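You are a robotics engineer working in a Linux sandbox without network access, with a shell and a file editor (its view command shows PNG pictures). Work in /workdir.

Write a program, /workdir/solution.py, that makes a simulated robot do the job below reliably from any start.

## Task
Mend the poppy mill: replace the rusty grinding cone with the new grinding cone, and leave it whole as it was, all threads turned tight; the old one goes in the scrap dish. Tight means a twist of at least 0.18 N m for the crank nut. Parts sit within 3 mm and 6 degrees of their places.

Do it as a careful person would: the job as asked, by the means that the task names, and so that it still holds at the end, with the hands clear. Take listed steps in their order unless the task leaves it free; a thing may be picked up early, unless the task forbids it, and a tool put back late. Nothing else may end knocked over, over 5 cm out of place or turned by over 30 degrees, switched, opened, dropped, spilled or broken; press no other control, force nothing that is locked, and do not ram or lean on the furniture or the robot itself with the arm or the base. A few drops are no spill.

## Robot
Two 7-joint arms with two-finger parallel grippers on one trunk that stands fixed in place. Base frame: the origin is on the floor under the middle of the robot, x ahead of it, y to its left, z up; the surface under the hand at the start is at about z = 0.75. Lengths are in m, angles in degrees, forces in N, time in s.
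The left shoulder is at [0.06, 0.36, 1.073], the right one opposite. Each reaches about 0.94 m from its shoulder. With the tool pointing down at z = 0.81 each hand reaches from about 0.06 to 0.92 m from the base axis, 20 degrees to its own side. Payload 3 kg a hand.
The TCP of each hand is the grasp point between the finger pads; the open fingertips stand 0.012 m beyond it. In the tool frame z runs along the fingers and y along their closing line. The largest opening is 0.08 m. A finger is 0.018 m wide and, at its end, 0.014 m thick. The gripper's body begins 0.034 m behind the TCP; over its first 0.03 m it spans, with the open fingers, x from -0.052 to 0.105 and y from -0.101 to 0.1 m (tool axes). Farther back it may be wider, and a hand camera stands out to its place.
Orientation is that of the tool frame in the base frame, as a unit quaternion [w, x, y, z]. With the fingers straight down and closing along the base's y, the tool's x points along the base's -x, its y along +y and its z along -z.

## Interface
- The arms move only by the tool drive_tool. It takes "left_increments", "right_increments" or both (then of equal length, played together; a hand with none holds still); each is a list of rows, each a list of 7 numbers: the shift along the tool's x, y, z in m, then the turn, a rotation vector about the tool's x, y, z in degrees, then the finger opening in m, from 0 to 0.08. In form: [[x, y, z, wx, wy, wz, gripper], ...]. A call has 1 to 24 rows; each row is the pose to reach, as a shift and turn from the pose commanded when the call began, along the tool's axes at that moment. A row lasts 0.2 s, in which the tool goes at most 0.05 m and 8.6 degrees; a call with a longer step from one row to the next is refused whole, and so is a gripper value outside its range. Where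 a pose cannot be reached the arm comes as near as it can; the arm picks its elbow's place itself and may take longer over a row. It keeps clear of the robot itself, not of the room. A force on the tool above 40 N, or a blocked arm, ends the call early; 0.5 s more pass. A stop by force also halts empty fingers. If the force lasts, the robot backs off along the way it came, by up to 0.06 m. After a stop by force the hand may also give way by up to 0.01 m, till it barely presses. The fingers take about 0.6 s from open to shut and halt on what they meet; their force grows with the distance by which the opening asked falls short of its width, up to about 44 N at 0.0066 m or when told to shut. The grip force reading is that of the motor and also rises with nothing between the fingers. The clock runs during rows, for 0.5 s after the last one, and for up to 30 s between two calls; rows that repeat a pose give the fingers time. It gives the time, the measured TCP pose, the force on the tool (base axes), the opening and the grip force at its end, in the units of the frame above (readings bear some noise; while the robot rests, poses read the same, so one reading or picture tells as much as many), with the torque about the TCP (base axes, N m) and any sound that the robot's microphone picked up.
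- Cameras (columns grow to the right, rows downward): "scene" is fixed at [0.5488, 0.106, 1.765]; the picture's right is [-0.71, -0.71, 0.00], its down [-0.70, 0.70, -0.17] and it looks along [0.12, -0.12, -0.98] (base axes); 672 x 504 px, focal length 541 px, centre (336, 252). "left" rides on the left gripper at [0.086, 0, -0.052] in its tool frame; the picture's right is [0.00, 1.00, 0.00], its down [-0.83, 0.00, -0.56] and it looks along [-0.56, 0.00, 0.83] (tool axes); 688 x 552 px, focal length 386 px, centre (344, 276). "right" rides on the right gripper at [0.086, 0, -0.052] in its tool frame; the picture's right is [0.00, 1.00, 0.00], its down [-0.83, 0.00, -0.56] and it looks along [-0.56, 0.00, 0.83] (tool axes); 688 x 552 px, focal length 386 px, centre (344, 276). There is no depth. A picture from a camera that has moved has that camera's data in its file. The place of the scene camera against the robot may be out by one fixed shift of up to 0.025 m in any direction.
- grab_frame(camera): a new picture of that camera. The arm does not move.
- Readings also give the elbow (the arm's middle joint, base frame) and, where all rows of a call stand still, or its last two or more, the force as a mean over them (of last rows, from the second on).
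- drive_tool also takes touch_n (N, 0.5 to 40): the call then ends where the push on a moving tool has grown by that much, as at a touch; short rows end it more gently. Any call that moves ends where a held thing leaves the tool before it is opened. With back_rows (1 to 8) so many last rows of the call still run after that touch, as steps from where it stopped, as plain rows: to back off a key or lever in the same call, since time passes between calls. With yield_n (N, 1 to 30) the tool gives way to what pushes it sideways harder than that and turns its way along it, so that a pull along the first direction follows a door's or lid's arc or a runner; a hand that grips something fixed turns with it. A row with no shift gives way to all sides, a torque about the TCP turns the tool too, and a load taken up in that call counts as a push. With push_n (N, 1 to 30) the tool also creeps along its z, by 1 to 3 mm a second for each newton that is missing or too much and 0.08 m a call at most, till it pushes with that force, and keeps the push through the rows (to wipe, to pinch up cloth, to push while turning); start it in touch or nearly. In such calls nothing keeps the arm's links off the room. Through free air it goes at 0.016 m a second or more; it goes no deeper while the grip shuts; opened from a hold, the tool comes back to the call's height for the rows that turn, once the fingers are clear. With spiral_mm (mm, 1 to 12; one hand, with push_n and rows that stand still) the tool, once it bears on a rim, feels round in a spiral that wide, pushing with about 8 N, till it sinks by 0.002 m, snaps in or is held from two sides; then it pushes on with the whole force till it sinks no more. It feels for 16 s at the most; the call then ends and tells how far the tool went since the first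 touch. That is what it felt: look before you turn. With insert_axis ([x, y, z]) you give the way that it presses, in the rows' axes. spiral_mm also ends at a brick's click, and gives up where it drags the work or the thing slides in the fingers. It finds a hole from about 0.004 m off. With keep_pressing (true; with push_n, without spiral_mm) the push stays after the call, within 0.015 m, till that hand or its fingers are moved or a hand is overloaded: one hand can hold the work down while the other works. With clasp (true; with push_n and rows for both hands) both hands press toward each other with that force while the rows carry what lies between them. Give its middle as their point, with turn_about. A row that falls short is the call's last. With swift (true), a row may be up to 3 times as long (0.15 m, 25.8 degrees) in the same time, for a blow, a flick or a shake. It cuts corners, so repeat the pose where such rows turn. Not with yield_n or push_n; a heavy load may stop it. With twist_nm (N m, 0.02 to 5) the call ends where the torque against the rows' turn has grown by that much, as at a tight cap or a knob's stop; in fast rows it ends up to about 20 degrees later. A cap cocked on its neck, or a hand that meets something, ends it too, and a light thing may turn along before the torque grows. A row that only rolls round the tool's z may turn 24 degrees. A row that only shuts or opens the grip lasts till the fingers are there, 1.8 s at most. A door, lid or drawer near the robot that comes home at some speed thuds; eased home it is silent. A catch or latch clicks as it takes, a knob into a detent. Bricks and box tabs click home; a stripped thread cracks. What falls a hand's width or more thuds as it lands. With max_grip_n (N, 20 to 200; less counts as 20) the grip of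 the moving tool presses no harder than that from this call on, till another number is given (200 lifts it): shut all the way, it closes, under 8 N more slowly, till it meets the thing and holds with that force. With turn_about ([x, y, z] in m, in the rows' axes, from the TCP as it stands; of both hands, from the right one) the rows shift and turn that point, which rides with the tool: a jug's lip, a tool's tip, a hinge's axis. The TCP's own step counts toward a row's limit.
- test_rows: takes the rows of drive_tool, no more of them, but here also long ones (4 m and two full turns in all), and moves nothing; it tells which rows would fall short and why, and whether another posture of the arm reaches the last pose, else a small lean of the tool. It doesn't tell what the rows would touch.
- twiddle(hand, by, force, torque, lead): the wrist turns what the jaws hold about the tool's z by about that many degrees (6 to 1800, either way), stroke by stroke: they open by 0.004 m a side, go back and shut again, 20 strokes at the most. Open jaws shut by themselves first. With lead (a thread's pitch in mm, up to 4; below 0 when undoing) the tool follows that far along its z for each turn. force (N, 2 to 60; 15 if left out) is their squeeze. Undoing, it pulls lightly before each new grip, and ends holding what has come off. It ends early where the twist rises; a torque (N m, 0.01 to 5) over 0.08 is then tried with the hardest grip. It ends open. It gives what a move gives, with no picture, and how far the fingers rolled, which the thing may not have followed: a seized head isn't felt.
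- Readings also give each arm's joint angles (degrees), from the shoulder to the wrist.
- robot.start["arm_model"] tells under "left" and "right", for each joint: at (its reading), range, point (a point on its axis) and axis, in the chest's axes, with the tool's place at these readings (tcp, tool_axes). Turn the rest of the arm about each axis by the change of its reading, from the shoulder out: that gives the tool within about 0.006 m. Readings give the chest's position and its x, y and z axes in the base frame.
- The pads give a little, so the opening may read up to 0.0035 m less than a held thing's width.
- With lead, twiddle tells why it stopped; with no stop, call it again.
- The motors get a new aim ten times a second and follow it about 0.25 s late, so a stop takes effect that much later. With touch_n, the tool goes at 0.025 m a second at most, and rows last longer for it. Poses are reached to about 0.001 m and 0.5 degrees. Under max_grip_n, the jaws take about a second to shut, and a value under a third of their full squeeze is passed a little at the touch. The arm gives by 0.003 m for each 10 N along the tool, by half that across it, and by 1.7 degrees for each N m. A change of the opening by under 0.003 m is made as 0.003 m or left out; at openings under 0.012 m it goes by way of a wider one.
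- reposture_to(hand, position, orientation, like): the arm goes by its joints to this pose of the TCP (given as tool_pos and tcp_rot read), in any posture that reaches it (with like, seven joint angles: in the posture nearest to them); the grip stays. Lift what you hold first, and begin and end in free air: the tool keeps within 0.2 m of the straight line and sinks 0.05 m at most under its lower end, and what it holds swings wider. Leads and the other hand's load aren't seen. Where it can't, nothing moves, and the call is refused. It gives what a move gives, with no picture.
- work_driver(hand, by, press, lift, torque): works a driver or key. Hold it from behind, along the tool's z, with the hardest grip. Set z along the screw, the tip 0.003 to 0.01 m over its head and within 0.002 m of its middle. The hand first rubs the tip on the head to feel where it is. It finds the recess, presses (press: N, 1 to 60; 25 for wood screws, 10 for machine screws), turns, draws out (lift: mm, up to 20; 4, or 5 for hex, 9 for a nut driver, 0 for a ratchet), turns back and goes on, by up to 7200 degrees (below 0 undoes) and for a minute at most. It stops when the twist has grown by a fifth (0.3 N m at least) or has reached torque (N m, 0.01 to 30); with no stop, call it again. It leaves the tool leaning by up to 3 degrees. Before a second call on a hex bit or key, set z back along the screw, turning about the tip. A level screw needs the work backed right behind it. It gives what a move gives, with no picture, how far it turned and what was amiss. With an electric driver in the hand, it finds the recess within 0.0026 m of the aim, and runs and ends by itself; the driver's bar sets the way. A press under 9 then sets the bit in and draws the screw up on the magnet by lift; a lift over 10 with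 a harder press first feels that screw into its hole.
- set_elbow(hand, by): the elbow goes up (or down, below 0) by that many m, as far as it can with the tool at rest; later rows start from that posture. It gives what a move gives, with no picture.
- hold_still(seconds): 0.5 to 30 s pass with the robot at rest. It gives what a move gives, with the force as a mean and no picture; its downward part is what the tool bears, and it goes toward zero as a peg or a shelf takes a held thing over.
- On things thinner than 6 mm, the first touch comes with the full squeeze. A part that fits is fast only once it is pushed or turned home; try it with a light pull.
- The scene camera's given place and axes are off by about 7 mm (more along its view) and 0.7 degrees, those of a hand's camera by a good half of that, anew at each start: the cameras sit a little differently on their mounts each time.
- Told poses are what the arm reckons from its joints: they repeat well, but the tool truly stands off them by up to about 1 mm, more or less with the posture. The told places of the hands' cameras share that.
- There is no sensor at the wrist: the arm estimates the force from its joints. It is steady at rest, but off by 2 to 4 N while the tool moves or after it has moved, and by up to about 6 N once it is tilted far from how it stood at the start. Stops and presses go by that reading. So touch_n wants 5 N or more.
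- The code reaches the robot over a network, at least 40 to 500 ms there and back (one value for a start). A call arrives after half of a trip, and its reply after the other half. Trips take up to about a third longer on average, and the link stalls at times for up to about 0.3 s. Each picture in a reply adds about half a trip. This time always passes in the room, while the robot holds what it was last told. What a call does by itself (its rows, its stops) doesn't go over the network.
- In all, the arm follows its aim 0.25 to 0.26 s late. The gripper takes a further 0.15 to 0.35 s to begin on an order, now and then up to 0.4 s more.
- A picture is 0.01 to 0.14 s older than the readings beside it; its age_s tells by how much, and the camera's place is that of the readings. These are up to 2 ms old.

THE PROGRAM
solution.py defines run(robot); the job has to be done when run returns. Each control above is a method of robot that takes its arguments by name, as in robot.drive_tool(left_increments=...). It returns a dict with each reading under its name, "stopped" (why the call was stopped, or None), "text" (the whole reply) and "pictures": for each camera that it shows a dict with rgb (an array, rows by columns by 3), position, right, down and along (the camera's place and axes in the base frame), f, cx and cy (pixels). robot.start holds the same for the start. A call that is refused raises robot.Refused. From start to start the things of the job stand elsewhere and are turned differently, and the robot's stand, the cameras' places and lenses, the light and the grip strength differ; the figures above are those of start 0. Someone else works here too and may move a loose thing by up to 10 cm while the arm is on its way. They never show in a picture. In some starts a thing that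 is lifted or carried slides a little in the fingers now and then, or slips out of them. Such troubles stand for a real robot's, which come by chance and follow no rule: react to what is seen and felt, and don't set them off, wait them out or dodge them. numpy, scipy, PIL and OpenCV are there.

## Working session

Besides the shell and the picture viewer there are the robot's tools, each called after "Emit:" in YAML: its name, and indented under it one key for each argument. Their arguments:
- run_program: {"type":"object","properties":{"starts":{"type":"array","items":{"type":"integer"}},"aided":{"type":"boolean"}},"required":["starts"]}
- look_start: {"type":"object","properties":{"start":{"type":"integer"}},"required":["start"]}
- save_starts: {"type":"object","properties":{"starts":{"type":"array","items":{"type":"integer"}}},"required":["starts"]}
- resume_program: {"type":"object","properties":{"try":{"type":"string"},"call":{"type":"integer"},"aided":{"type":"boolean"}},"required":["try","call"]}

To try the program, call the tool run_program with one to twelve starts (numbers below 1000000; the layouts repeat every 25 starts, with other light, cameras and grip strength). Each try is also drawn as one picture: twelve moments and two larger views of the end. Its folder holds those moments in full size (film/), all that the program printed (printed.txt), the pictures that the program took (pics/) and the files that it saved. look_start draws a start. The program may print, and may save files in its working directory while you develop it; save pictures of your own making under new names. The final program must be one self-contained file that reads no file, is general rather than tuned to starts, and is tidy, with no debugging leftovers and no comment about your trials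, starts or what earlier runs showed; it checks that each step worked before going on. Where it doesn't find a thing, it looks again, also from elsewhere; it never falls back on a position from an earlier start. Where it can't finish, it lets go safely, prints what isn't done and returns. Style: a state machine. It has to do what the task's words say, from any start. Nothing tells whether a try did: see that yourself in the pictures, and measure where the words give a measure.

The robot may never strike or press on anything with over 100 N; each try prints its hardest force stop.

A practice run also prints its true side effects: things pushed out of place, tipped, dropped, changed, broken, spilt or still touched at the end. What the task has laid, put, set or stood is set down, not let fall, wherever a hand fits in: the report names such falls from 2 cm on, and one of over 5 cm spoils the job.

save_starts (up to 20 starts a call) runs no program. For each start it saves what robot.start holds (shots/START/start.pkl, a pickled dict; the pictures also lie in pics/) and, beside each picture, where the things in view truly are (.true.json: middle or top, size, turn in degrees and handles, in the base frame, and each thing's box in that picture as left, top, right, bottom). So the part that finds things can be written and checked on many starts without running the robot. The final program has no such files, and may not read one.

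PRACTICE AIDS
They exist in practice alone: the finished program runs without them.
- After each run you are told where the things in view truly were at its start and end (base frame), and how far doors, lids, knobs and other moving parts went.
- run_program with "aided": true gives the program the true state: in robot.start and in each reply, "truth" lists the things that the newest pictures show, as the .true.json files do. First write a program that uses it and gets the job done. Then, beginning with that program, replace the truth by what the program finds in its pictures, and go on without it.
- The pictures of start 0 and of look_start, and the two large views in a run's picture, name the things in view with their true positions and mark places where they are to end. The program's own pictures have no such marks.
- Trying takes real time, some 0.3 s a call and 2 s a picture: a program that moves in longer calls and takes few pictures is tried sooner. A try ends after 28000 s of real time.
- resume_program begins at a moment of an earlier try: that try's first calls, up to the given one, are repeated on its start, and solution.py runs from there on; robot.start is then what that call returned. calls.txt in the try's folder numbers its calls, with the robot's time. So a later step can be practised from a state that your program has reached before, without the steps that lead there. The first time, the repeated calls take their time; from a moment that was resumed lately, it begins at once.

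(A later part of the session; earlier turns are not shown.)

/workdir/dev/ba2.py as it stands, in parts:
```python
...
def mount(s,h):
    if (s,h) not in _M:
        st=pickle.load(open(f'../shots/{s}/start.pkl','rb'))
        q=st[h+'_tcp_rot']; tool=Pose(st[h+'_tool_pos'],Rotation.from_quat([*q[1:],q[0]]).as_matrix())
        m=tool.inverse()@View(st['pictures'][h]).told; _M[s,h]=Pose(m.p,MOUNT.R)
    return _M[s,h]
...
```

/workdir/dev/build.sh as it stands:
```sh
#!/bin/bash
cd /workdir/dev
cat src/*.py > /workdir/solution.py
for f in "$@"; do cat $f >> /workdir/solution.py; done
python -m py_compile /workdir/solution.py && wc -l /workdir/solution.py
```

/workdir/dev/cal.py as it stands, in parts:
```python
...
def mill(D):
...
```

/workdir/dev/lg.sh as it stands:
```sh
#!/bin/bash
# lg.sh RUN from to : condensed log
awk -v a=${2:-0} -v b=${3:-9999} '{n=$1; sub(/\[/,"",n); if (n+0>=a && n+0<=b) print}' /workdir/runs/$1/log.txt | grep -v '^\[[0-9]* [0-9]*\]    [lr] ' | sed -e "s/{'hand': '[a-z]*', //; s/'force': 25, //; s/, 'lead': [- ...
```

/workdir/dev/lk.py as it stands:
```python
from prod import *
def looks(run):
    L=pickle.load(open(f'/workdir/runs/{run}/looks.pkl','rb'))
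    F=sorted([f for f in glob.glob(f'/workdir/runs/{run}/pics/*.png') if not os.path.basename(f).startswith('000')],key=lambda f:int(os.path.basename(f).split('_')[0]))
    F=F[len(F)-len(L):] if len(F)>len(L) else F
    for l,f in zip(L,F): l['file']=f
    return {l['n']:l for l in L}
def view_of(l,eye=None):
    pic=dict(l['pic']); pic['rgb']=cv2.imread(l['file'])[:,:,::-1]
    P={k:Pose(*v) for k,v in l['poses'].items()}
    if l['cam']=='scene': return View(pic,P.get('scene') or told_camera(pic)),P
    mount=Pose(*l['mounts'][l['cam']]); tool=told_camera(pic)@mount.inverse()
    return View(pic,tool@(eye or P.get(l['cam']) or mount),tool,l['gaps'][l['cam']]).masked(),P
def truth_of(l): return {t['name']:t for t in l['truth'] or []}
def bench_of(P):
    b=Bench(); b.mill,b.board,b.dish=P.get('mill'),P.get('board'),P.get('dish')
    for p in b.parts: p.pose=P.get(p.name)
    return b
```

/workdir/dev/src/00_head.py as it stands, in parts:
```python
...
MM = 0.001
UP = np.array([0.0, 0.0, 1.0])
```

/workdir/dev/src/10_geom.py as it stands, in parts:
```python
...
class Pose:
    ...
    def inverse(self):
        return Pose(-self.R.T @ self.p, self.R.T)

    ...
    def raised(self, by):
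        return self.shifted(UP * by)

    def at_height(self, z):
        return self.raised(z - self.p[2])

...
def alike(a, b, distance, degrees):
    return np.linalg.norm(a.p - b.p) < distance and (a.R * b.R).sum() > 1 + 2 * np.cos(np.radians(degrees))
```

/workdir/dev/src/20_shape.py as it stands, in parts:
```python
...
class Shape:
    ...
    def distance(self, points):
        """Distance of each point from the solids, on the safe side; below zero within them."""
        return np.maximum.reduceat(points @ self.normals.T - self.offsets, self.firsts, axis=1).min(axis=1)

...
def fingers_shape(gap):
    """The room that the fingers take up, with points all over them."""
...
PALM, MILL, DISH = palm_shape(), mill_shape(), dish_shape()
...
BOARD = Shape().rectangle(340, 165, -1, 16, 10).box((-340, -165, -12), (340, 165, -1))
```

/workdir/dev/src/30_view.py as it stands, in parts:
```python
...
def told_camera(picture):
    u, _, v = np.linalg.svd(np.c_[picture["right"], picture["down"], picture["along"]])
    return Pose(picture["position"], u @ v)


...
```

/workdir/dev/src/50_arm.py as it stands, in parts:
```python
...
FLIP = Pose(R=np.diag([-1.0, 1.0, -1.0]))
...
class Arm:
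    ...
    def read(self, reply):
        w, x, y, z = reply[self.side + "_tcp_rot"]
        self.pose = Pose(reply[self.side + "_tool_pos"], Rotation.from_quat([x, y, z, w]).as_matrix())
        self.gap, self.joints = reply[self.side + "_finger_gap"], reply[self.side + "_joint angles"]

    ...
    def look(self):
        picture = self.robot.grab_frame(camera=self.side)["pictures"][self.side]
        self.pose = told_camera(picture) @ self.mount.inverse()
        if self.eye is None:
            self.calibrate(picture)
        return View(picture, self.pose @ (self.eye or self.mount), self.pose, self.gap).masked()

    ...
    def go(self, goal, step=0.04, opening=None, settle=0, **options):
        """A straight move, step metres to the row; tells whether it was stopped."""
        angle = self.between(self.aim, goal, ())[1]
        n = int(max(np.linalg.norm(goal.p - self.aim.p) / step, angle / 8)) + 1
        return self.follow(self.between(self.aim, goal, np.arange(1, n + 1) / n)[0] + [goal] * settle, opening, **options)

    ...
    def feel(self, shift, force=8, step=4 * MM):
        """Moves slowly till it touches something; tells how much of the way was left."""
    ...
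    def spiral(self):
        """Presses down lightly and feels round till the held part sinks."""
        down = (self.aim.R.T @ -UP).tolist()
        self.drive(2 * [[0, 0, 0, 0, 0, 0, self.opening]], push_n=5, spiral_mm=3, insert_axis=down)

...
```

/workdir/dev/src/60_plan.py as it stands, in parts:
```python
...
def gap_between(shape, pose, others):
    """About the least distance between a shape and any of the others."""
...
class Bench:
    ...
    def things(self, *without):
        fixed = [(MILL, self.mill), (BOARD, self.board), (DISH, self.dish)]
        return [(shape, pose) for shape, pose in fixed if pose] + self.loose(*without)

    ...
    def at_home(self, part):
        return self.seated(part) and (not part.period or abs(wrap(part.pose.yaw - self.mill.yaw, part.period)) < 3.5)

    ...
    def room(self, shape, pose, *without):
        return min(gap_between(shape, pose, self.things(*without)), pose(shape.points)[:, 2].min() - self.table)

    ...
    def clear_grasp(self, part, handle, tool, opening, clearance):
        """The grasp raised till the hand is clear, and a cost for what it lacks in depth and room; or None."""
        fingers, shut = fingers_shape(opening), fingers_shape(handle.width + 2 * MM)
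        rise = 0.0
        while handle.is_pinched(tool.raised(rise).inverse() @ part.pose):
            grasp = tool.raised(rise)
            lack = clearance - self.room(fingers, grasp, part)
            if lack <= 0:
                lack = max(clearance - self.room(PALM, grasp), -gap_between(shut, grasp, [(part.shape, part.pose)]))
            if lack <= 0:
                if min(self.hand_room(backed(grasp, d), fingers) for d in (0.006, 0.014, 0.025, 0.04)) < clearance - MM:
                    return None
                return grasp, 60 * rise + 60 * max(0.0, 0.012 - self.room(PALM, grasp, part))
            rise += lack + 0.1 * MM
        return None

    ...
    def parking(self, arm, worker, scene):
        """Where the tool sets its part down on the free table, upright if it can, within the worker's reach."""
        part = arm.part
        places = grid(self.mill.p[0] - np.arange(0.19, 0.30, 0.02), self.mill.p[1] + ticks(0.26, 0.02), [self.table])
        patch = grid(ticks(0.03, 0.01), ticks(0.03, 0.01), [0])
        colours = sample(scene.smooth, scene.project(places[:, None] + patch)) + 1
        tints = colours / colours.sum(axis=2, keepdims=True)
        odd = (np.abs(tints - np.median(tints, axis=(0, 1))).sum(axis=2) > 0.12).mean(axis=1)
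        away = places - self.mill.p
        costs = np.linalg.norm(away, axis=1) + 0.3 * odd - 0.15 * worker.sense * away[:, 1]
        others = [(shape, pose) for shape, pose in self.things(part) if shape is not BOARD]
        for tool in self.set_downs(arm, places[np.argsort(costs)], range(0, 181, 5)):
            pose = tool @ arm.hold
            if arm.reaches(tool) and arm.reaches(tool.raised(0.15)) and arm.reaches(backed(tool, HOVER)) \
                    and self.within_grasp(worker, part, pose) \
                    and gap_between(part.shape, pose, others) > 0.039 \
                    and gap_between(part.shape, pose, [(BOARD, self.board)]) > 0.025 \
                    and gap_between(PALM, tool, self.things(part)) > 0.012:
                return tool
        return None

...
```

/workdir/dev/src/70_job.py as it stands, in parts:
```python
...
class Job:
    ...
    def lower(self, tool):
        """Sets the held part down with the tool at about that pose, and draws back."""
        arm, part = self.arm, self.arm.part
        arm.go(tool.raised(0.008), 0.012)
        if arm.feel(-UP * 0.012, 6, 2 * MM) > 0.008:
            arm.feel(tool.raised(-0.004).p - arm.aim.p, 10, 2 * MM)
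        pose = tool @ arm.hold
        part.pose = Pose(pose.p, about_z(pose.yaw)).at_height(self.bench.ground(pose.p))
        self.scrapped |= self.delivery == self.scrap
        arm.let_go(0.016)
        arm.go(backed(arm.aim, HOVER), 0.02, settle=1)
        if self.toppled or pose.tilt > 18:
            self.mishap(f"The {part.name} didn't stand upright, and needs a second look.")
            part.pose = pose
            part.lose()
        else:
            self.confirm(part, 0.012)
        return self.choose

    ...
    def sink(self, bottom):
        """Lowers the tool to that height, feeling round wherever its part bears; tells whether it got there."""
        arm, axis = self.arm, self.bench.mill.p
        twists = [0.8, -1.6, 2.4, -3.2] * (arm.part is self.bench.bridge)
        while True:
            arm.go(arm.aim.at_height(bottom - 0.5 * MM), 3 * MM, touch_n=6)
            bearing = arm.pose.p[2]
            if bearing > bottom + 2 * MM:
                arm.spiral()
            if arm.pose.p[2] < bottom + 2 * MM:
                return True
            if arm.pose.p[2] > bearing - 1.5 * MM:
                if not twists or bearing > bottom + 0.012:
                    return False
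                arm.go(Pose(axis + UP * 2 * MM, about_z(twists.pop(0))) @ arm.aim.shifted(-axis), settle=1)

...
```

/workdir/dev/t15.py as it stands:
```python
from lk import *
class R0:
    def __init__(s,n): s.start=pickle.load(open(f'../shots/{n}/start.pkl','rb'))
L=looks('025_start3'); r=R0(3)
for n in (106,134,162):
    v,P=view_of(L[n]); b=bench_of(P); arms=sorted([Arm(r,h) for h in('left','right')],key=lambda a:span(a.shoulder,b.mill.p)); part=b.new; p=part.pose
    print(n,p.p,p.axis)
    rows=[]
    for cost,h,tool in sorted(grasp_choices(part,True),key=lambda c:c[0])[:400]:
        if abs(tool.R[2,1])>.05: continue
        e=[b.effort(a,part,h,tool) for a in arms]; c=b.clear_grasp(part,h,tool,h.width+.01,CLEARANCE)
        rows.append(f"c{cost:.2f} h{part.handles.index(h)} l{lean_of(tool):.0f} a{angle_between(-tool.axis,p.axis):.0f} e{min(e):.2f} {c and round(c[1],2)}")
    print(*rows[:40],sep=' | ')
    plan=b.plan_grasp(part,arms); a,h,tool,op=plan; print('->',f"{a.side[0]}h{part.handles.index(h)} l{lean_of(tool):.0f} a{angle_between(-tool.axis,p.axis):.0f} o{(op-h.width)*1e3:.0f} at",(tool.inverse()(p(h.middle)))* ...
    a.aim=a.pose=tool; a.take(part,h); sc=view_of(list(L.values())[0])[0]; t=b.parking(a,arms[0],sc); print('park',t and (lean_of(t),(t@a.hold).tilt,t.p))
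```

```bash
cd /workdir; python - <<'E'
def sub(p,a,b):
    s=open(p).read(); assert s.count(a)==1,(p,a,s.count(a)); open(p,'w').write(s.replace(a,b))
A,P,J='dev/src/50_arm.py','dev/src/60_plan.py','dev/src/70_job.py'
sub(A,"""        self.pose = told_camera(picture) @ self.mount.inverse()
""","""        self.pose = told_camera(picture) @ self.mount.inverse()
        if not alike(self.pose, self.aim, 2 * MM, 1.2):
            self.aim = self.pose
""")
sub(P,"self.mill.yaw, part.period)) < 3.5)","self.mill.yaw, part.period)) < 2.7)")
sub(P,"""                lack = max(clearance - self.room(PALM, grasp), -gap_between(shut, grasp, [(part.shape, part.pose)]))""",
"""                lack = max(clearance - self.room(PALM, grasp), -gap_between(shut, grasp, [(part.shape, part.pose)]))""")
sub(P,"fingers_shape(opening), fingers_shape(handle.width + 2 * MM)","fingers_shape(opening), fingers_shape(handle.width + 3 * MM)")
sub(P,"""        others = [(shape, pose) for shape, pose in self.things(part) if shape is not BOARD]
""","""        others = [(shape, pose) for shape, pose in self.things(part) if shape is not BOARD]
        if (FLIP @ arm.hold).tilt > 30:
            nearest = np.min([shape.distance(pose.inverse()(places)) for shape, pose in others], axis=0)
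            costs -= 3 * np.minimum(nearest, 0.13)
""")
sub(J,"""        if arm.feel(-UP * 0.012, 6, 2 * MM) > 0.008:
            arm.feel(tool.raised(-0.004).p - arm.aim.p, 10, 2 * MM)""","""        if arm.feel(-UP * 0.012, 6, 1.2 * MM) > 0.008:
            arm.feel(tool.raised(-0.004).p - arm.aim.p, 10, 1.2 * MM)""")
sub(J,"""        while True:
            arm.go(arm.aim.at_height(bottom - 0.5 * MM), 3 * MM, touch_n=6)
            bearing = arm.pose.p[2]
            if bearing > bottom + 2 * MM:
                arm.spiral()
            if arm.pose.p[2] < bottom + 2 * MM:
                return True
""","""        enough = bottom + (2 if arm.part is self.bench.nut else 4) * MM
        while True:
            arm.go(arm.aim.at_height(bottom - 0.5 * MM), 3 * MM, touch_n=6)
            bearing = arm.pose.p[2]
            if bearing > enough:
                arm.spiral()
            if arm.pose.p[2] < enough:
                return True
""")
E
grep -h -A3 "STATE fit new\|STATE fit bearing" runs/025_start{1,8,9}/log.txt | head -0; awk '/STATE fit new/{f=1} /STATE pick bear/{f=0} f' runs/025_start1/log.txt | sed 's/  */ /g' | cut -c1-250
```

```text
[95 335] STATE fit new grinding cone
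[96 337] r 4r [ -0.9 0.6 -135. ] [0. 0. 0.] g0 -> [ 694.8 -246.8 955.9] f[0.6 0.7 0.1] tz0.1 gap17.2 gf44.7 q [4, 24, 7, 104, -3, 52, -18] 
[97 339] r 5r [-145.8 109.2 1.5] [ 0.6 0.1 -10.5] g0 -> [766.7 -79.8 956.7] f[-0.8 -1.1 -1.2] tz0.12 gap17.2 gf45.1 q [16, 47, 10, 66, -8, 68, -15] 
[98 340] r 2r [0. 0.1 7.5] [-0. -0. 0.] g0 -> [766.7 -79.5 949.3] f[-1.1 0.9 0.1] tz0.07 gap16.4 gf44.8 q [16, 47, 10, 66, -8, 67, -15] 
[99 340] measure_hold new grinding cone q0.87 was [ 1.4 0.3 39.4] now [ 1.1 0.2 39.6] t0.6 [766.4 -80.5 909.8] y10.3 t0.5 ERR [ 0.5 -0.3 0.8] true [766. -80. 931.] y-118.0 t1 (0.2s)
[99 340] follow_mill q0.87 [765.7 -80.3 762.1] y-89.7 t0.0 was [765.7 -79.9 761.7] y-89.8 t0.0 true [0.765, -0.08, 0.832] (0.1s)
[100 342] r 2r [ 0.8 0.5 -0.3] [-0.1 -0.3 -0.1] g0 -> [765.8 -79.1 949.4] f[-1.2 1. 0.4] tz0.01 gap16.4 gf45.4 q [15, 46, 10, 68, -8, 66, -15] 
[101 345] r 21r [ 0.6 0.3 62.7] [ 0. 0. -0.] g0 {'touch_n': 6} -> [766.2 -79.3 928.9] f[0.1 0.3 2.3] tz0.01 gap16.4 gf45.4 q [15, 48, 10, 69, -8, 64, -15] row 10: TOUCH 
[102 354] r 2r [0. 0. 0.] [0. 0. 0.] g0 {'push_n': 5, 'spiral_mm': 3, 'insert_axis': [0.009642262631415512, 0.004568933530831874, 0.9999430741885955]} -> [765.5 -80.4 867.8] f[-2. 0.7 1.8] tz0.0 gap16.4 gf45.4 q [15, 52, 9, 70, -9, 58, -15] row 2: it
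[103 355] r 1r [0. 0. 0.] [0. 0. 0.] g28 -> [765.6 -80.4 867.8] f[-1.6 0.9 1.2] tz-0.02 gap28.3 gf0.0 q [15, 52, 9, 70, -9, 58, -15] 
[104 356] r 4r [ -0.6 -0.2 -45. ] [0. 0. 0.] g28 -> [765.6 -80.4 912.5] f[-1.5 0.3 0. ] tz0.08 gap28.3 gf0.1 q [15, 48, 10, 70, -8, 62, -15] 
[105 356] recognise_on_spindle new grinding cone q0.91 [765.8 -80.4 822.5] y-89.8 t0.6 ERR [ 0.6 -0.5 0.5] true [765. -80. 844.] y-118.0 t0 col[21.6 22.2 22.2] (0.1s)
```

```bash
cd /workdir/dev; python mock.py 1 2>&1 | sed -n 1,3p; python t15.py | grep -v '^c'; ./build.sh hook.py
```

```text
The crank has turned away from its place.
The mill is mended and the rusty cone lies in the scrap dish.
1 [ 0.77 -0.08] [ 0.69 -0.25] calls 144 pics 41 clock 731 cpu 9 19 []
106 [ 0.6  -0.2   0.77] [-0.96  0.07 -0.28]
-> rh0 l7 a112 o20 at [-0.22  0.18  8.46]
park (51.5805516058372, 60.00000000000001, array([0.47, 0.08, 0.79]))
134 [ 0.55 -0.    0.77] [ 0.55 -0.79 -0.29]
-> rh0 l10 a107 o20 at [-0.    0.26  7.54]
park (51.9995332075728, 54.99999999999998, array([0.48, 0.07, 0.79]))
162 [ 0.55 -0.    0.77] [ 0.32 -0.9  -0.29]
-> rh0 l10 a97 o20 at [0. 0. 6.]
park (51.60814735841807, 45.000000000000014, array([0.48, 0.07, 0.79]))
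1987 /workdir/solution.py
```

Emit:
run_program:
  starts: [11,25,27,29,31,32,35,37,38,39,44,45]
  aided: true

```text
start 11: the program ran to its end; ended at 954 s after 275 calls; force stops 0; side effects: none; picture: runs/026_start11/film.png
truly, at the start (base frame, m): grinding cone middle [0.651, -0.26, 0.784], turned -70.0 degrees; bearing bridge middle [0.765, -0.08, 0.871], turned -90.0 degrees; mill crank middle [0.765, -0.122, 0.897], turned -90.0 degrees; crank nut middle [0.765, -0.08, 0.898], turned -90.0 degrees; rusty grinding cone middle [0.765, -0.08, 0.844], turned -90.0 degrees; dish top [0.71, 0.125, 0.766], turned -90.0 degrees; scrap dish middle [0.71, 0.125, 0.771], turned -90.0 degrees; poppy mill middle [0.765, -0.08, 0.832], turned -90.0 degrees
truly, at the end (base frame, m): grinding cone middle [0.767, -0.08, 0.844], turned -62.0 degrees; bearing bridge middle [0.767, -0.081, 0.871], turned -89.0 degrees; mill crank middle [0.767, -0.122, 0.897], turned -89.0 degrees; crank nut middle [0.767, -0.081, 0.898], turned 51.0 degrees; rusty grinding cone middle [0.698, 0.117, 0.788], turned -86.0 degrees; dish top [0.71, 0.125, 0.766], turned -90.0 degrees
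The rusty grinding cone slipped out of the fingers.
The crank slipped out of the fingers.
The crank didn't stand upright, and needs a second look.
The crank didn't stand upright, and needs a second look.
The mill is mended and the rusty cone lies in the scrap dish.
calls 275 clock 954

start 25: the program ran to its end; ended at 739 s after 202 calls; force stops 0; side effects: none; picture: runs/026_start25/film.png
truly, at the start (base frame, m): grinding cone middle [0.633, -0.185, 0.784], turned 134.0 degrees; bearing bridge middle [0.765, 0.02, 0.871], turned -90.0 degrees; mill crank middle [0.765, -0.021, 0.897], turned -90.0 degrees; crank nut middle [0.765, 0.02, 0.898], turned -90.0 degrees; rusty grinding cone middle [0.765, 0.02, 0.844], turned -90.0 degrees; dish top [0.71, 0.225, 0.766], turned -90.0 degrees; scrap dish middle [0.71, 0.225, 0.771], turned -90.0 degrees; poppy mill middle [0.765, 0.02, 0.832], turned -90.0 degrees
truly, at the end (base frame, m): grinding cone middle [0.766, 0.02, 0.844], turned 147.0 degrees; bearing bridge middle [0.766, 0.02, 0.871], turned -90.0 degrees; mill crank middle [0.765, -0.021, 0.897], turned -90.0 degrees; crank nut middle [0.765, 0.02, 0.898], turned -120.0 degrees; rusty grinding cone middle [0.709, 0.227, 0.788], turned -88.0 degrees; dish top [0.71, 0.225, 0.766], turned -90.0 degrees
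The bearing bridge slipped out of the fingers.
The crank nut met something on its way to its seat.
The mill is mended and the rusty cone lies in the scrap dish.
calls 202 clock 738

start 27: the program ran to its end; ended at 3310 s after 815 calls; force stops 0; side effects: none; picture: runs/026_start27/film.png
truly, at the start (base frame, m): grinding cone middle [0.696, -0.208, 0.784], turned 126.0 degrees; bearing bridge middle [0.765, 0.02, 0.871], turned -90.0 degrees; mill crank middle [0.765, -0.021, 0.897], turned -90.0 degrees; crank nut middle [0.765, 0.02, 0.898], turned -90.0 degrees; rusty grinding cone middle [0.765, 0.02, 0.844], turned -90.0 degrees; dish top [0.71, 0.225, 0.766], turned -90.0 degrees; scrap dish middle [0.71, 0.225, 0.771], turned -90.0 degrees; poppy mill middle [0.765, 0.02, 0.832], turned -90.0 degrees
truly, at the end (base frame, m): grinding cone middle [0.765, 0.02, 0.844], turned -109.0 degrees; bearing bridge middle [0.766, 0.02, 0.871], turned -90.0 degrees; mill crank middle [0.766, -0.021, 0.897], turned -89.0 degrees; crank nut middle [0.765, 0.02, 0.898], turned -29.0 degrees
truly, parts that move: nutcracker lever turns from 95 (shut) to 0 (open) degrees: 95 at the start, 95 to 95 on the way, 95 at the end
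No hand gets at the new grinding cone.
No hand gets at the new grinding cone.
No hand gets at the new grinding cone.
The crank slipped out of the fingers.
The bearing bridge is in the way.
No hand gets at the crank.
No hand gets at the crank.
No hand gets at the crank.
No hand gets at the crank.
No hand gets at the crank.
No hand gets at the crank.
A move was stopped short.
A move was stopped short.
A move was stopped short.
The crank didn't stand upright, and needs a second look.
The crank didn't stand upright, and needs a second look.
The rusty cone doesn't show in the scrap dish.
The mill is mended and the rusty cone lies in the scrap dish.
calls 815 clock 3310

start 29: the program ran to its end; ended at 576 s after 167 calls; force stops 0; side effects: none; picture: runs/026_start29/film.png
truly, at the start (base frame, m): grinding cone middle [0.705, -0.199, 0.784], turned 165.0 degrees; bearing bridge middle [0.765, -0.08, 0.871], turned -90.0 degrees; mill crank middle [0.765, -0.122, 0.897], turned -90.0 degrees; crank nut middle [0.765, -0.08, 0.898], turned -90.0 degrees; rusty grinding cone middle [0.765, -0.08, 0.844], turned -90.0 degrees; dish top [0.71, 0.125, 0.766], turned -90.0 degrees; scrap dish middle [0.71, 0.125, 0.771], turned -90.0 degrees; poppy mill middle [0.765, -0.08, 0.832], turned -90.0 degrees
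truly, at the end (base frame, m): grinding cone middle [0.764, -0.08, 0.844], turned 173.0 degrees; bearing bridge middle [0.765, -0.08, 0.871], turned -90.0 degrees; mill crank middle [0.765, -0.121, 0.897], turned -90.0 degrees; crank nut middle [0.765, -0.08, 0.898], turned 67.0 degrees; rusty grinding cone middle [0.699, 0.116, 0.788], turned -90.0 degrees; dish top [0.71, 0.125, 0.766], turned -90.0 degrees
The mill is mended and the rusty cone lies in the scrap dish.
calls 167 clock 576

start 31: the program ran to its end; ended at 646 s after 189 calls; force stops 0; side effects: none; picture: runs/026_start31/film.png
truly, at the start (base frame, m): grinding cone middle [0.699, -0.057, 0.784], turned 158.0 degrees; bearing bridge middle [0.765, 0.07, 0.871], turned -90.0 degrees; mill crank middle [0.765, 0.029, 0.897], turned -90.0 degrees; crank nut middle [0.765, 0.07, 0.898], turned -90.0 degrees; rusty grinding cone middle [0.765, 0.07, 0.844], turned -90.0 degrees; dish top [0.71, 0.275, 0.766], turned -90.0 degrees; scrap dish middle [0.71, 0.275, 0.771], turned -90.0 degrees; poppy mill middle [0.765, 0.07, 0.832], turned -90.0 degrees; mill work board middle [0.795, 0.07, 0.756], turned -90.0 degrees
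truly, at the end (base frame, m): grinding cone middle [0.764, 0.07, 0.844], turned 168.0 degrees; bearing bridge middle [0.766, 0.07, 0.871], turned -90.0 degrees; mill crank middle [0.765, 0.028, 0.897], turned -90.0 degrees; crank nut middle [0.765, 0.07, 0.898], turned -119.0 degrees; rusty grinding cone middle [0.709, 0.276, 0.788], turned -90.0 degrees; dish top [0.71, 0.275, 0.766], turned -90.0 degrees
The new grinding cone slipped out of the fingers.
The mill is mended and the rusty cone lies in the scrap dish.
calls 189 clock 646

start 32: the program ran to its end; ended at 619 s after 171 calls; force stops 0; side effects: none; picture: runs/026_start32/film.png
truly, at the start (base frame, m): grinding cone middle [0.642, -0.051, 0.784], turned 161.0 degrees; bearing bridge middle [0.765, 0.02, 0.871], turned -90.0 degrees; mill crank middle [0.765, -0.022, 0.897], turned -90.0 degrees; crank nut middle [0.765, 0.02, 0.898], turned -90.0 degrees; rusty grinding cone middle [0.765, 0.02, 0.844], turned -90.0 degrees; dish top [0.71, 0.225, 0.766], turned -90.0 degrees; scrap dish middle [0.71, 0.225, 0.771], turned -90.0 degrees; poppy mill middle [0.765, 0.02, 0.832], turned -90.0 degrees
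truly, at the end (base frame, m): grinding cone middle [0.764, 0.019, 0.844], turned -177.0 degrees; bearing bridge middle [0.765, 0.02, 0.871], turned -90.0 degrees; mill crank middle [0.766, -0.022, 0.897], turned -89.0 degrees; crank nut middle [0.765, 0.02, 0.898], turned -114.0 degrees; rusty grinding cone middle [0.71, 0.226, 0.788], turned -90.0 degrees; dish top [0.71, 0.225, 0.766], turned -90.0 degrees
The crank nut hasn't come tight.
The mill is mended and the rusty cone lies in the scrap dish.
calls 171 clock 618

start 35: the program ran to its end; ended at 640 s after 168 calls; force stops 0; side effects: none; picture: runs/026_start35/film.png
truly, at the start (base frame, m): grinding cone middle [0.656, -0.138, 0.784], turned -47.0 degrees; bearing bridge middle [0.765, 0.02, 0.871], turned -90.0 degrees; mill crank middle [0.765, -0.022, 0.897], turned -90.0 degrees; crank nut middle [0.765, 0.02, 0.898], turned -90.0 degrees; rusty grinding cone middle [0.765, 0.02, 0.844], turned -90.0 degrees; dish top [0.71, 0.225, 0.766], turned -90.0 degrees; scrap dish middle [0.71, 0.225, 0.771], turned -90.0 degrees; poppy mill middle [0.765, 0.02, 0.832], turned -90.0 degrees
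truly, at the end (base frame, m): grinding cone middle [0.765, 0.02, 0.844], turned -36.0 degrees; bearing bridge middle [0.765, 0.02, 0.871], turned -90.0 degrees; mill crank middle [0.766, -0.022, 0.897], turned -88.0 degrees; crank nut middle [0.765, 0.02, 0.898], turned -119.0 degrees; rusty grinding cone middle [0.708, 0.23, 0.788], turned -90.0 degrees; dish top [0.71, 0.225, 0.766], turned -90.0 degrees
The mill is mended and the rusty cone lies in the scrap dish.
calls 168 clock 639

start 37: the program ran to its end; ended at 778 s after 229 calls; force stops 0; side effects: none; picture: runs/026_start37/film.png
truly, at the start (base frame, m): grinding cone middle [0.701, -0.225, 0.784], turned 165.0 degrees; bearing bridge middle [0.765, -0.08, 0.871], turned -90.0 degrees; mill crank middle [0.765, -0.122, 0.897], turned -90.0 degrees; crank nut middle [0.765, -0.08, 0.898], turned -90.0 degrees; rusty grinding cone middle [0.765, -0.08, 0.844], turned -90.0 degrees; dish top [0.71, 0.125, 0.766], turned -90.0 degrees; scrap dish middle [0.71, 0.125, 0.771], turned -90.0 degrees; poppy mill middle [0.765, -0.08, 0.832], turned -90.0 degrees
truly, at the end (base frame, m): grinding cone middle [0.765, -0.08, 0.844], turned 180.0 degrees; bearing bridge middle [0.766, -0.08, 0.871], turned -90.0 degrees; mill crank middle [0.765, -0.122, 0.897], turned -90.0 degrees; crank nut middle [0.765, -0.08, 0.898], turned 49.0 degrees; rusty grinding cone middle [0.699, 0.117, 0.788], turned -90.0 degrees; dish top [0.71, 0.125, 0.766], turned -90.0 degrees
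The bearing bridge slipped out of the fingers.
The crank nut is in the way.
The crank has turned away from its place.
The mill is mended and the rusty cone lies in the scrap dish.
calls 229 clock 777

start 38: the program ran to its end; ended at 663 s after 171 calls; force stops 0; side effects: none; picture: runs/026_start38/film.png
truly, at the start (base frame, m): grinding cone middle [0.663, -0.225, 0.784], turned 113.0 degrees; bearing bridge middle [0.765, -0.08, 0.871], turned -90.0 degrees; mill crank middle [0.765, -0.122, 0.897], turned -90.0 degrees; crank nut middle [0.765, -0.08, 0.898], turned -90.0 degrees; rusty grinding cone middle [0.765, -0.08, 0.844], turned -90.0 degrees; dish top [0.71, 0.125, 0.766], turned -90.0 degrees; poppy mill middle [0.765, -0.08, 0.832], turned -90.0 degrees; mill work board middle [0.795, -0.08, 0.756], turned -90.0 degrees; scrap dish middle [0.71, 0.125, 0.771], turned -90.0 degrees
truly, at the end (base frame, m): grinding cone middle [0.766, -0.08, 0.844], turned 123.0 degrees; bearing bridge middle [0.766, -0.08, 0.871], turned -90.0 degrees; mill crank middle [0.767, -0.122, 0.897], turned -88.0 degrees; crank nut middle [0.765, -0.08, 0.898], turned 63.0 degrees; rusty grinding cone middle [0.7, 0.121, 0.788], turned -90.0 degrees; dish top [0.71, 0.125, 0.766], turned -90.0 degrees
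The mill is mended and the rusty cone lies in the scrap dish.
calls 171 clock 663

start 39: the program ran to its end; ended at 738 s after 207 calls; force stops 0; side effects: none; picture: runs/026_start39/film.png
truly, at the start (base frame, m): grinding cone middle [0.698, -0.209, 0.784], turned -14.0 degrees; bearing bridge middle [0.765, 0.02, 0.871], turned -90.0 degrees; mill crank middle [0.765, -0.022, 0.897], turned -90.0 degrees; crank nut middle [0.765, 0.02, 0.898], turned -90.0 degrees; rusty grinding cone middle [0.765, 0.02, 0.844], turned -90.0 degrees; dish top [0.71, 0.225, 0.766], turned -90.0 degrees; scrap dish middle [0.71, 0.225, 0.771], turned -90.0 degrees
truly, at the end (base frame, m): grinding cone middle [0.765, 0.019, 0.844], turned -15.0 degrees; bearing bridge middle [0.765, 0.02, 0.871], turned -90.0 degrees; mill crank middle [0.764, -0.022, 0.897], turned -91.0 degrees; crank nut middle [0.765, 0.02, 0.898], turned -122.0 degrees; rusty grinding cone middle [0.708, 0.226, 0.788], turned -90.0 degrees; dish top [0.71, 0.225, 0.766], turned -90.0 degrees
The crank has turned away from its place.
The mill is mended and the rusty cone lies in the scrap dish.
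calls 207 clock 737

start 44: the program ran to its end; ended at 865 s after 270 calls; force stops 0; side effects: none; picture: runs/026_start44/film.png
truly, at the start (base frame, m): grinding cone middle [0.68, -0.203, 0.784], turned 67.0 degrees; bearing bridge middle [0.765, 0.07, 0.871], turned -90.0 degrees; mill crank middle [0.765, 0.028, 0.897], turned -90.0 degrees; crank nut middle [0.765, 0.07, 0.898], turned -90.0 degrees; rusty grinding cone middle [0.765, 0.07, 0.844], turned -90.0 degrees; dish top [0.71, 0.275, 0.766], turned -90.0 degrees; scrap dish middle [0.71, 0.275, 0.771], turned -90.0 degrees; poppy mill middle [0.765, 0.07, 0.832], turned -90.0 degrees
truly, at the end (base frame, m): grinding cone middle [0.765, 0.07, 0.844], turned 77.0 degrees; bearing bridge middle [0.765, 0.07, 0.871], turned -90.0 degrees; mill crank middle [0.764, 0.029, 0.897], turned -90.0 degrees; crank nut middle [0.765, 0.07, 0.898], turned -117.0 degrees; rusty grinding cone middle [0.709, 0.278, 0.788], turned -90.0 degrees; dish top [0.71, 0.275, 0.766], turned -90.0 degrees
The crank slipped out of the fingers.
The rusty grinding cone slipped out of the fingers.
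The crank slipped out of the fingers.
The crank didn't stand upright, and needs a second look.
The crank didn't stand upright, and needs a second look.
The mill is mended and the rusty cone lies in the scrap dish.
calls 270 clock 865

start 45: the program ran to its end; ended at 661 s after 186 calls; force stops 0; side effects: none; picture: runs/026_start45/film.png
truly, at the start (base frame, m): grinding cone middle [0.647, 0.032, 0.784], turned 177.0 degrees; bearing bridge middle [0.765, 0.07, 0.871], turned -90.0 degrees; mill crank middle [0.765, 0.028, 0.897], turned -90.0 degrees; crank nut middle [0.765, 0.07, 0.898], turned -90.0 degrees; rusty grinding cone middle [0.765, 0.07, 0.844], turned -90.0 degrees; dish top [0.71, 0.275, 0.766], turned -90.0 degrees
truly, at the end (base frame, m): grinding cone middle [0.765, 0.07, 0.844], turned -177.0 degrees; bearing bridge middle [0.764, 0.07, 0.871], turned -90.0 degrees; mill crank middle [0.766, 0.029, 0.897], turned -89.0 degrees; crank nut middle [0.765, 0.07, 0.898], turned -117.0 degrees; rusty grinding cone middle [0.708, 0.282, 0.788], turned -90.0 degrees; dish top [0.71, 0.275, 0.766], turned -90.0 degrees
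The crank has turned away from its place.
The mill is mended and the rusty cone lies in the scrap dish.
calls 186 clock 660
```

```bash
cd /workdir; dev/lg.sh 026_start27 0 260 200 | grep -v 'STATE lift\|follow_mill\|TW ' | head -120
```

```text
[0 0] STATE survey None
[6 10] fit_mill q0.90 [765.3 20.1 761.3] y-89.9 t0.0 (0.5s)
[6 10] STATE measure None
[8 13] fit_mill q0.92 [764.9 20.4 761.8] y-89.9 t0.0 (0.4s)
[14 25] measure_mill [765.1 20.3 761.6] y-90.1 t0.0 was [764.9 20.4 761.8] y-89.9 t0.0 eye moved [-0.2 0.1 -0. ] true [0.765, 0.02, 0.832] (0.4s)
[14 25] fit_mill q0.02 [743.9 59.7 761.9] y101.7 t0.0 (0.5s)
[14 25] STATE take_stock None
[14 25] find_board [796. 71.6 761.6] y-87.0 t0.0 (0.1s)
[14 25] fit_dish q0.20 [ 802.1 -540.6 761.8] y-14.2 t0.0 true [0.71, 0.225, 0.771] (0.0s)
[14 25] fit_dish q0.05 [ 784.9 -553. 760.4] y9.2 t0.0 true [0.71, 0.225, 0.771] (0.0s)
[14 25] fit_dish q0.06 [ 787.2 -551.9 760.9] y-39.2 t0.0 true [0.71, 0.225, 0.771] (0.0s)
[14 25] fit_dish q0.06 [ 788.4 -551.5 761.4] y-39.0 t0.0 true [0.71, 0.225, 0.771] (0.0s)
[14 25] fit_dish q0.09 [ 790.4 -549. 760.7] y-33.0 t0.0 true [0.71, 0.225, 0.771] (0.0s)
[14 25] fit_dish q0.09 [ 791.5 -548.4 761.1] y-32.9 t0.0 true [0.71, 0.225, 0.771] (0.0s)
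[14 25] fit_dish q0.13 [ 793.7 -545.3 760.1] y-26.3 t0.0 true [0.71, 0.225, 0.771] (0.0s)
[14 25] fit_dish q0.20 [ 795.7 -543. 759.5] y-19.0 t0.0 true [0.71, 0.225, 0.771] (0.0s)
[14 25] STATE seek_dish None
[17 33] fit_dish q0.06 [ 760.4 -397.7 761.1] y-32.9 t0.0 true None (0.1s)
[17 33] fit_dish q0.23 [ 893. -714.6 761.3] y-22.0 t0.0 true None (0.0s)
[17 33] fit_dish q0.22 [ 890.4 -715.4 760.1] y-25.5 t0.0 true None (0.0s)
[17 33] fit_dish q0.23 [ 892. -714.2 761.3] y-22.1 t0.0 true None (0.0s)
[17 33] fit_dish q0.21 [ 886.1 -712.2 760.8] y-25.5 t0.0 true None (0.0s)
[17 33] fit_dish q0.21 [ 896. -717.4 760.4] y-25.5 t0.0 true None (0.0s)
[17 33] fit_dish q0.19 [ 870.7 -704.5 761.3] y-22.2 t0.0 true None (0.0s)
[17 33] fit_dish q0.22 [ 852.7 -696.5 761.6] y-25.7 t0.0 true None (0.0s)
[19 37] fit_dish q1.00 [708.4 225.3 765. ] y-0.1 t0.0 true [0.71, 0.225, 0.771] (0.1s)
[19 37] STATE unscrew crank nut
[27 246] measure_hold crank nut q0.84 was [ 0.3 -0.5 14. ] now [ 0.6 0.1 15. ] t0.8 [764.6 20.2 912.6] y-90.1 t0.5 ERR [-0.4 0.3 -0.4] true [765. 20. 921.] y-172.0 t0 (0.1s)
[27 246] STATE park crank nut
[31 254] measure_hold crank nut q0.82 was [ 0.6 0.1 15. ] now [ 1.5 0.1 14.6] t1.1 [574.5 40.7 775. ] y162.9 t0.3 ERR [-1.4 1.6 0. ] true [576. 39. 783.] y81.0 t0 (0.2s)
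[31 254] lower lean1 [575.1 40.3 749.6] y162.7 t0.0
[37 264] recognise crank nut q0.98 [576.8 39.2 749.6] y162.7 t0.1 ERR [-0.2 0.2 -0.4] true [577. 39. 758.] y81.0 t0
[37 264] STATE pick crank
[37 264] plan crank left h0 lean0 askew0 open+20 at [0. 0. 7.]
[40 268] spindle crank q0.92 [765. 20.2 875.7] y-90.1 t0.4 ERR [-0.3 -0.2 -0.3] true [765. -21. 897.] y-90.0 t0
[40 268] plan crank left h0 lean0 askew0 open+20 at [0. 0. 7.]
[45 278] measure_hold crank q0.86 was [ 0.2 0.5 14.4] now [-0. 0.1 14.3] t0.0 [765.4 20.4 913.4] y-90.0 t0.3 ERR [ 0.2 -0. -0.6] true [765. -21. 935.] y-90.0 t0 (0.3s)
[45 278] STATE park crank
[48 285] measure_hold crank q0.87 was [-0. 0.1 14.3] now [-0.1 0. 14.3] t0.1 [575.3 220.7 774.5] y-90.0 t0.2 ERR [-0.8 0.3 -0.4] true [576. 179. 796.] y-90.0 t0 (0.2s)
[48 285] lower lean0 [575.2 221.3 749.3] y-90.1 t0.0
[54 295] recognise crank q0.93 [575.6 220.8 749.7] y-89.9 t0.3 ERR [-0.5 0.4 -0.3] true [576. 179. 771.] y-90.0 t0
[54 295] STATE pick bridge
[54 295] plan bridge left h0 lean0 askew0 open+20 at [0. 0. 6.]
[58 301] spindle bridge q0.95 [765. 20.3 866.8] y-90.1 t0.0 ERR [-0. 0.3 0.3] true [765. 20. 871.] y-90.0 t0
[58 301] plan bridge left h0 lean0 askew0 open+20 at [ 0. -0. 6.]
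[63 312] measure_hold bridge q0.93 was [ 0.2 -0.3 10.6] now [ 0.1 0. 10.6] t0.2 [765.2 20.5 913.6] y-90.1 t0.2 ERR [0.2 0.5 0.1] true [765. 20. 918.] y-90.0 t0 (0.2s)
[63 312] STATE park bridge
[67 318] measure_hold bridge q0.92 was [ 0.1 0. 10.6] now [ 0.1 0. 13.9] t0.2 [555.6 -59.9 772.6] y-45.0 t0.2 ERR [-0.4 0.1 0.1] true [556. -60. 777.] y-45.0 t0 (0.2s)
[67 318] lower lean0 [555.1 -59.7 749.6] y-45.1 t0.0
[73 328] recognise bridge q0.98 [556.1 -59.9 749.8] y-45.1 t0.0 ERR [0.1 1.1 0.3] true [556. -61. 754.] y-45.0 t0
[73 328] STATE pick rusty cone
[73 328] plan rusty cone left h0 lean0 askew0 open+20 at [ 0. 0. 14.3]
[77 336] spindle rusty cone q0.92 [764.9 20.5 822.6] y-90.1 t0.7 ERR [-0.3 0.7 0.6] true [765. 20. 844.] y-90.0 t0
[77 336] plan rusty cone left h0 lean1 askew0 open+20 at [ 0.1 -0. 13.3]
[83 350] measure_hold rusty cone q0.84 was [ 0.1 0. 46.1] now [ 0.1 -0.1 46.9] t0.8 [765.1 20.4 912.8] y-90.1 t0.1 ERR [ 0.1 0.4 -0.2] true [765. 20. 935.] y-90.0 t0 (0.2s)
[83 350] STATE scrap rusty cone
[86 355] measure_hold rusty cone q0.84 was [ 0.1 -0.1 46.9] now [ 0.1 -0.2 46.9] t1.0 [708.4 225.1 793. ] y-90.1 t0.1 ERR [-0.6 0.1 0. ] true [709. 225. 815.] y-90.0 t0 (0.2s)
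[86 355] fit_dish q0.86 [706.5 227.3 764.4] y-2.1 t0.0 true [0.71, 0.225, 0.771] (0.1s)
[86 355] lower lean1 [706.5 227.3 768.2] y-90.1 t0.0
[91 363] recognise rusty cone q0.89 [706. 228.1 766.9] y-90.1 t0.2 ERR [-1. 1.1 0.9] true [707. 227. 788.] y-90.0 t0
[91 363] STATE pick new cone
[91 363] plan new cone None
[91 363] STATE make_room new cone
[91 363] STATE pick new cone
[91 363] plan new cone None
[91 363] STATE make_room new cone
[91 363] STATE pick new cone
[91 363] plan new cone None
[91 363] STATE make_room new cone
[91 363] MISHAP No hand gets at the new cone.
[91 363] MISHAP No hand gets at the new cone.
[91 363] MISHAP No hand gets at the new cone.
[91 363] STATE search new cone
[94 369] STATE seek_mill new cone
[104 390] likely_places [ 968.6 -290.6]r60 [636.5 -17.8]r35 [644.9 63. ]r35 [ 445.3 -385.2]r35 [ 415.7 -304.1]r35 [ 405.4 -245.6]r35 last [ 968.6 -290.6 749.6] true [ 696. -208. 784.] y126.0 t0 (0.0s)
[104 390] STATE search_at new cone [ 968.6 -290.6 765.6]
[112 412] spot new cone askew=False q0.47 [ 931.3 -344. 764. ] y-0.2 t45.0 | q0.44 [ 969.1 -348.4 776.5] y175.1 t119.9 ERR [ 250.9 -136.2 -4.4] true [ 696. -208. 784.] y126.0 t0 (4.3s)
[112 412] spot new cone askew=True q0.44 [ 969.8 -344.7 776.5] y179.3 t115.0 | q0.43 [ 969.3 -352.9 777.1] y179.2 t114.0 ERR [ 253.8 -137.4 -16.8] true [ 696. -208. 784.] y126.0 t0 (5.6s)
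[112 412] STATE search_at new cone [636.5 -17.8 761.6]
[120 440] spot new cone askew=False q0.42 [665.8 -11.3 783.3] y162.8 t103.9 | q0.42 [665.7 -22.8 783.2] y-177.9 t106.3 ERR [-51.3 200. -6. ] true [ 696. -208. 784.] y126.0 t0 (4.9s)
[120 440] spot new cone askew=True q0.43 [665.5 5.1 782. ] y-167.5 t106.7 | q0.41 [666.9 -23.7 785.3] y-173.7 t109.6 ERR [-50.9 207.8 -8.4] true [ 696. -208. 784.] y126.0 t0 (4.2s)
[120 440] STATE search_at new cone [644.9 63. 761.6]
[123 457] REPOSTURE [-17.8, -35.4, 1.2, 150.9, 0.7, 64.5, -16.9] 
[129 470] spot new cone askew=False q0.40 [670. 52.5 781.2] y176.9 t102.5 | q0.40 [667.7 58.8 783.3] y171.3 t98.9 ERR [-47.5 260.7 -7.5] true [ 696. -208. 784.] y126.0 t0 (4.2s)
[129 470] spot new cone askew=True q0.41 [669.6 55.4 782.7] y178.4 t103.3 | q0.40 [667.7 58.8 783.3] y171.3 t98.9 ERR [-47.8 263.2 -6.3] true [ 696. -208. 784.] y126.0 t0 (4.6s)
[129 470] STATE search_at new cone [ 445.3 -385.2 761.6]
[137 495] spot new cone askew=False q0.50 [ 449.8 -382.9 769.2] y174.8 t85.5 | q0.46 [ 449.7 -355.4 768.3] y175.3 t85.1 ERR [-268. -173. -13.1] true [ 696. -208. 784.] y126.0 t0 (3.9s)
[137 495] spot new cone askew=True q0.52 [ 452.8 -404.7 768.1] y-10.1 t62.2 | q0.52 [ 455.6 -403.7 765.6] y-0.1 t60.8 ERR [-223.8 -198.3 -5.6] true [ 696. -208. 784.] y126.0 t0 (4.1s)
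[137 495] STATE search_at new cone [ 415.7 -304.1 761.6]
[145 522] spot new cone askew=False q0.39 [ 440.9 -306. 775.6] y-179.9 t116.0 | q0.39 [ 441. -309.3 775.5] y178.8 t116.4 ERR [-274.9 -97.3 -18.1] true [ 696. -208. 784.] y126.0 t0 (4.3s)
[145 522] spot new cone askew=True q0.39 [ 441. -301.3 775.7] y-178.8 t116.2 | q0.38 [ 441.5 -283.8 770.4] y164.0 t107.6 ERR [-274.8 -93. -18. ] true [ 696. -208. 784.] y126.0 t0 (4.8s)
[145 522] STATE search_at new cone [ 405.4 -245.6 761.6]
[148 545] REPOSTURE [-18.5, -35.3, 1.9, 150.9, 1.4, 64.4, -17.4] 
[154 559] spot new cone askew=False q0.41 [ 399.3 -240.6 769.2] y178.6 t107.2 | q0.37 [ 401.1 -241.4 768. ] y-179.0 t92.6 ERR [-317.7 -32.8 -21.3] true [ 696. -208. 784.] y126.0 t0 (4.2s)
[154 559] spot new cone askew=True q0.42 [ 398.9 -215. 769.8] y-177.5 t107.1 | q0.41 [ 399.4 -240.4 769.1] y178.9 t106.9 ERR [-318.1 -7.2 -20.7] true [ 696. -208. 784.] y126.0 t0 (5.1s)
[154 559] STATE search_at new cone [ 348.5 -515.2 761.6]
[157 576] REPOSTURE [-17.8, -35.3, 1.4, 150.8, 0.8, 64.5, -17.3] 
[163 588] spot new cone askew=False q0.38 [ 332.6 -529. 770.9] y168.2 t90.5 | q0.35 [ 332.5 -529.3 771.2] y175.0 t107.9 ERR [-384.9 -316.5 -13.3] true [ 696. -208. 784.] y126.0 t0 (3.0s)
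[163 588] spot new cone askew=True q0.38 [ 332.6 -529. 770.9] y168.2 t90.5 | q0.35 [ 333. -523.1 777.6] y-175.9 t117.7 ERR [-384.9 -316.5 -13.3] true [ 696. -208. 784.] y126.0 t0 (3.4s)
[163 588] STATE search_at new cone [765.1 20.3 761.6]
[174 617] spindle new cone q0.28 [765.1 20.5 850.5] y-90.1 t0.1 ERR [ 69.1 228.4 88.5] true [ 696. -208. 784.] y126.0 t0
[174 617] spot new cone askew=False q0.46 [729.1 -47.3 862.7] y0.6 t92.3 | q0.45 [759.8 32.7 861.3] y111.7 t93.6 ERR [ 55.1 160.9 77.9] true [ 696. -208. 784.] y126.0 t0 (8.4s)
[174 617] spot new cone askew=True q0.45 [788.7 30.6 881.3] y-156.9 t164.1 | q0.45 [762.7 19.1 898.2] y24.7 t150.8 ERR [ 87.2 236.1 76.2] true [ 696. -208. 784.] y126.0 t0 (12.9s)
[174 617] STATE search_at new cone [339.1 74.6 761.6]
[181 655] spot new cone askew=False q0.44 [381.4 59.4 772.7] y-175.8 t112.6 | q0.44 [335.3 77.3 767.8] y-0.3 t48.5 no truth (5.0s)
[181 655] spot new cone askew=True q0.45 [340.4 81. 763.8] y10.8 t49.8 | q0.45 [337.5 76.9 764.9] y-0.1 t49.2 no truth (4.4s)
[181 655] STATE search_at new cone [791.1 453.5 761.6]
[187 678] spot new cone askew=False q0.38 [821.8 426.6 771.9] y171.4 t105.4 | q0.35 [803.7 436.7 764.4] y-98.5 t43.3 no truth (3.1s)
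[187 678] spot new cone askew=True q0.46 [764.9 416.3 777.2] y-1.6 t76.8 | q0.44 [771.9 423.7 770.2] y-1.6 t62.5 no truth (4.4s)
[187 678] STATE search_at new cone [ 905.1 -259.7 761.6]
[195 704] spot new cone askew=False q0.45 [ 934.6 -265.5 774.2] y0.5 t44.8 | q0.39 [ 920. -299. 762.3] y-19.1 t39.9 ERR [254.1 -57. 5.8] true [ 696. -208. 784.] y126.0 t0 (5.7s)
[195 704] spot new cone askew=True q0.48 [ 954.3 -335.3 782.2] y-175.7 t124.9 | q0.47 [ 937.7 -268.2 771.5] y1.3 t46.3 ERR [ 240.3 -129.1 -14.4] true [ 696. -208. 784.] y126.0 t0 (9.9s)
[195 704] STATE search_at new cone [ 905.1 -119.7 761.6]
[201 730] spot new cone askew=False q0.48 [ 975.1 -156.1 769.6] y58.5 t44.8 | q0.45 [ 966.9 -148.7 769.4] y40.5 t43.1 ERR [288. 64.6 1.2] true [ 696. -208. 784.] y126.0 t0 (5.2s)
[201 730] spot new cone askew=True q0.50 [ 972.3 -153.1 768.9] y39.6 t43.8 | q0.49 [ 975.1 -156.1 769.7] y56.1 t45.2 ERR [287.3 65.5 0.8] true [ 696. -208. 784.] y126.0 t0 (8.1s)
[201 730] STATE search_at new cone [ 765.1 -259.7 761.6]
[207 755] spot new cone askew=False q0.76 [ 697.1 -210.3 762.5] y-0.1 t0.8 | q0.43 [ 688.8 -220.8 806.2] y176.1 t178.2 ERR [ 1. -2. 0.5] true [ 696. -208. 784.] y126.0 t0 (7.0s)
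[207 755] spot new cone askew=True q0.76 [ 697.1 -210.3 762.5] y-0.1 t0.8 | q0.68 [ 704.3 -207.3 762.6] y-154.4 t11.1 ERR [ 1. -2. 0.5] true [ 696. -208. 784.] y126.0 t0 (12.9s)
[207 755] STATE search_at new cone [ 765.1 -119.7 761.6]
[213 784] spot new cone askew=False q0.44 [ 721.1 -190.4 773.2] y-140.1 t42.0 | q0.44 [ 704.6 -180.9 773.2] y-100.6 t42.8 ERR [13.7 8.2 5.6] true [ 696. -208. 784.] y126.0 t0 (6.2s)
```

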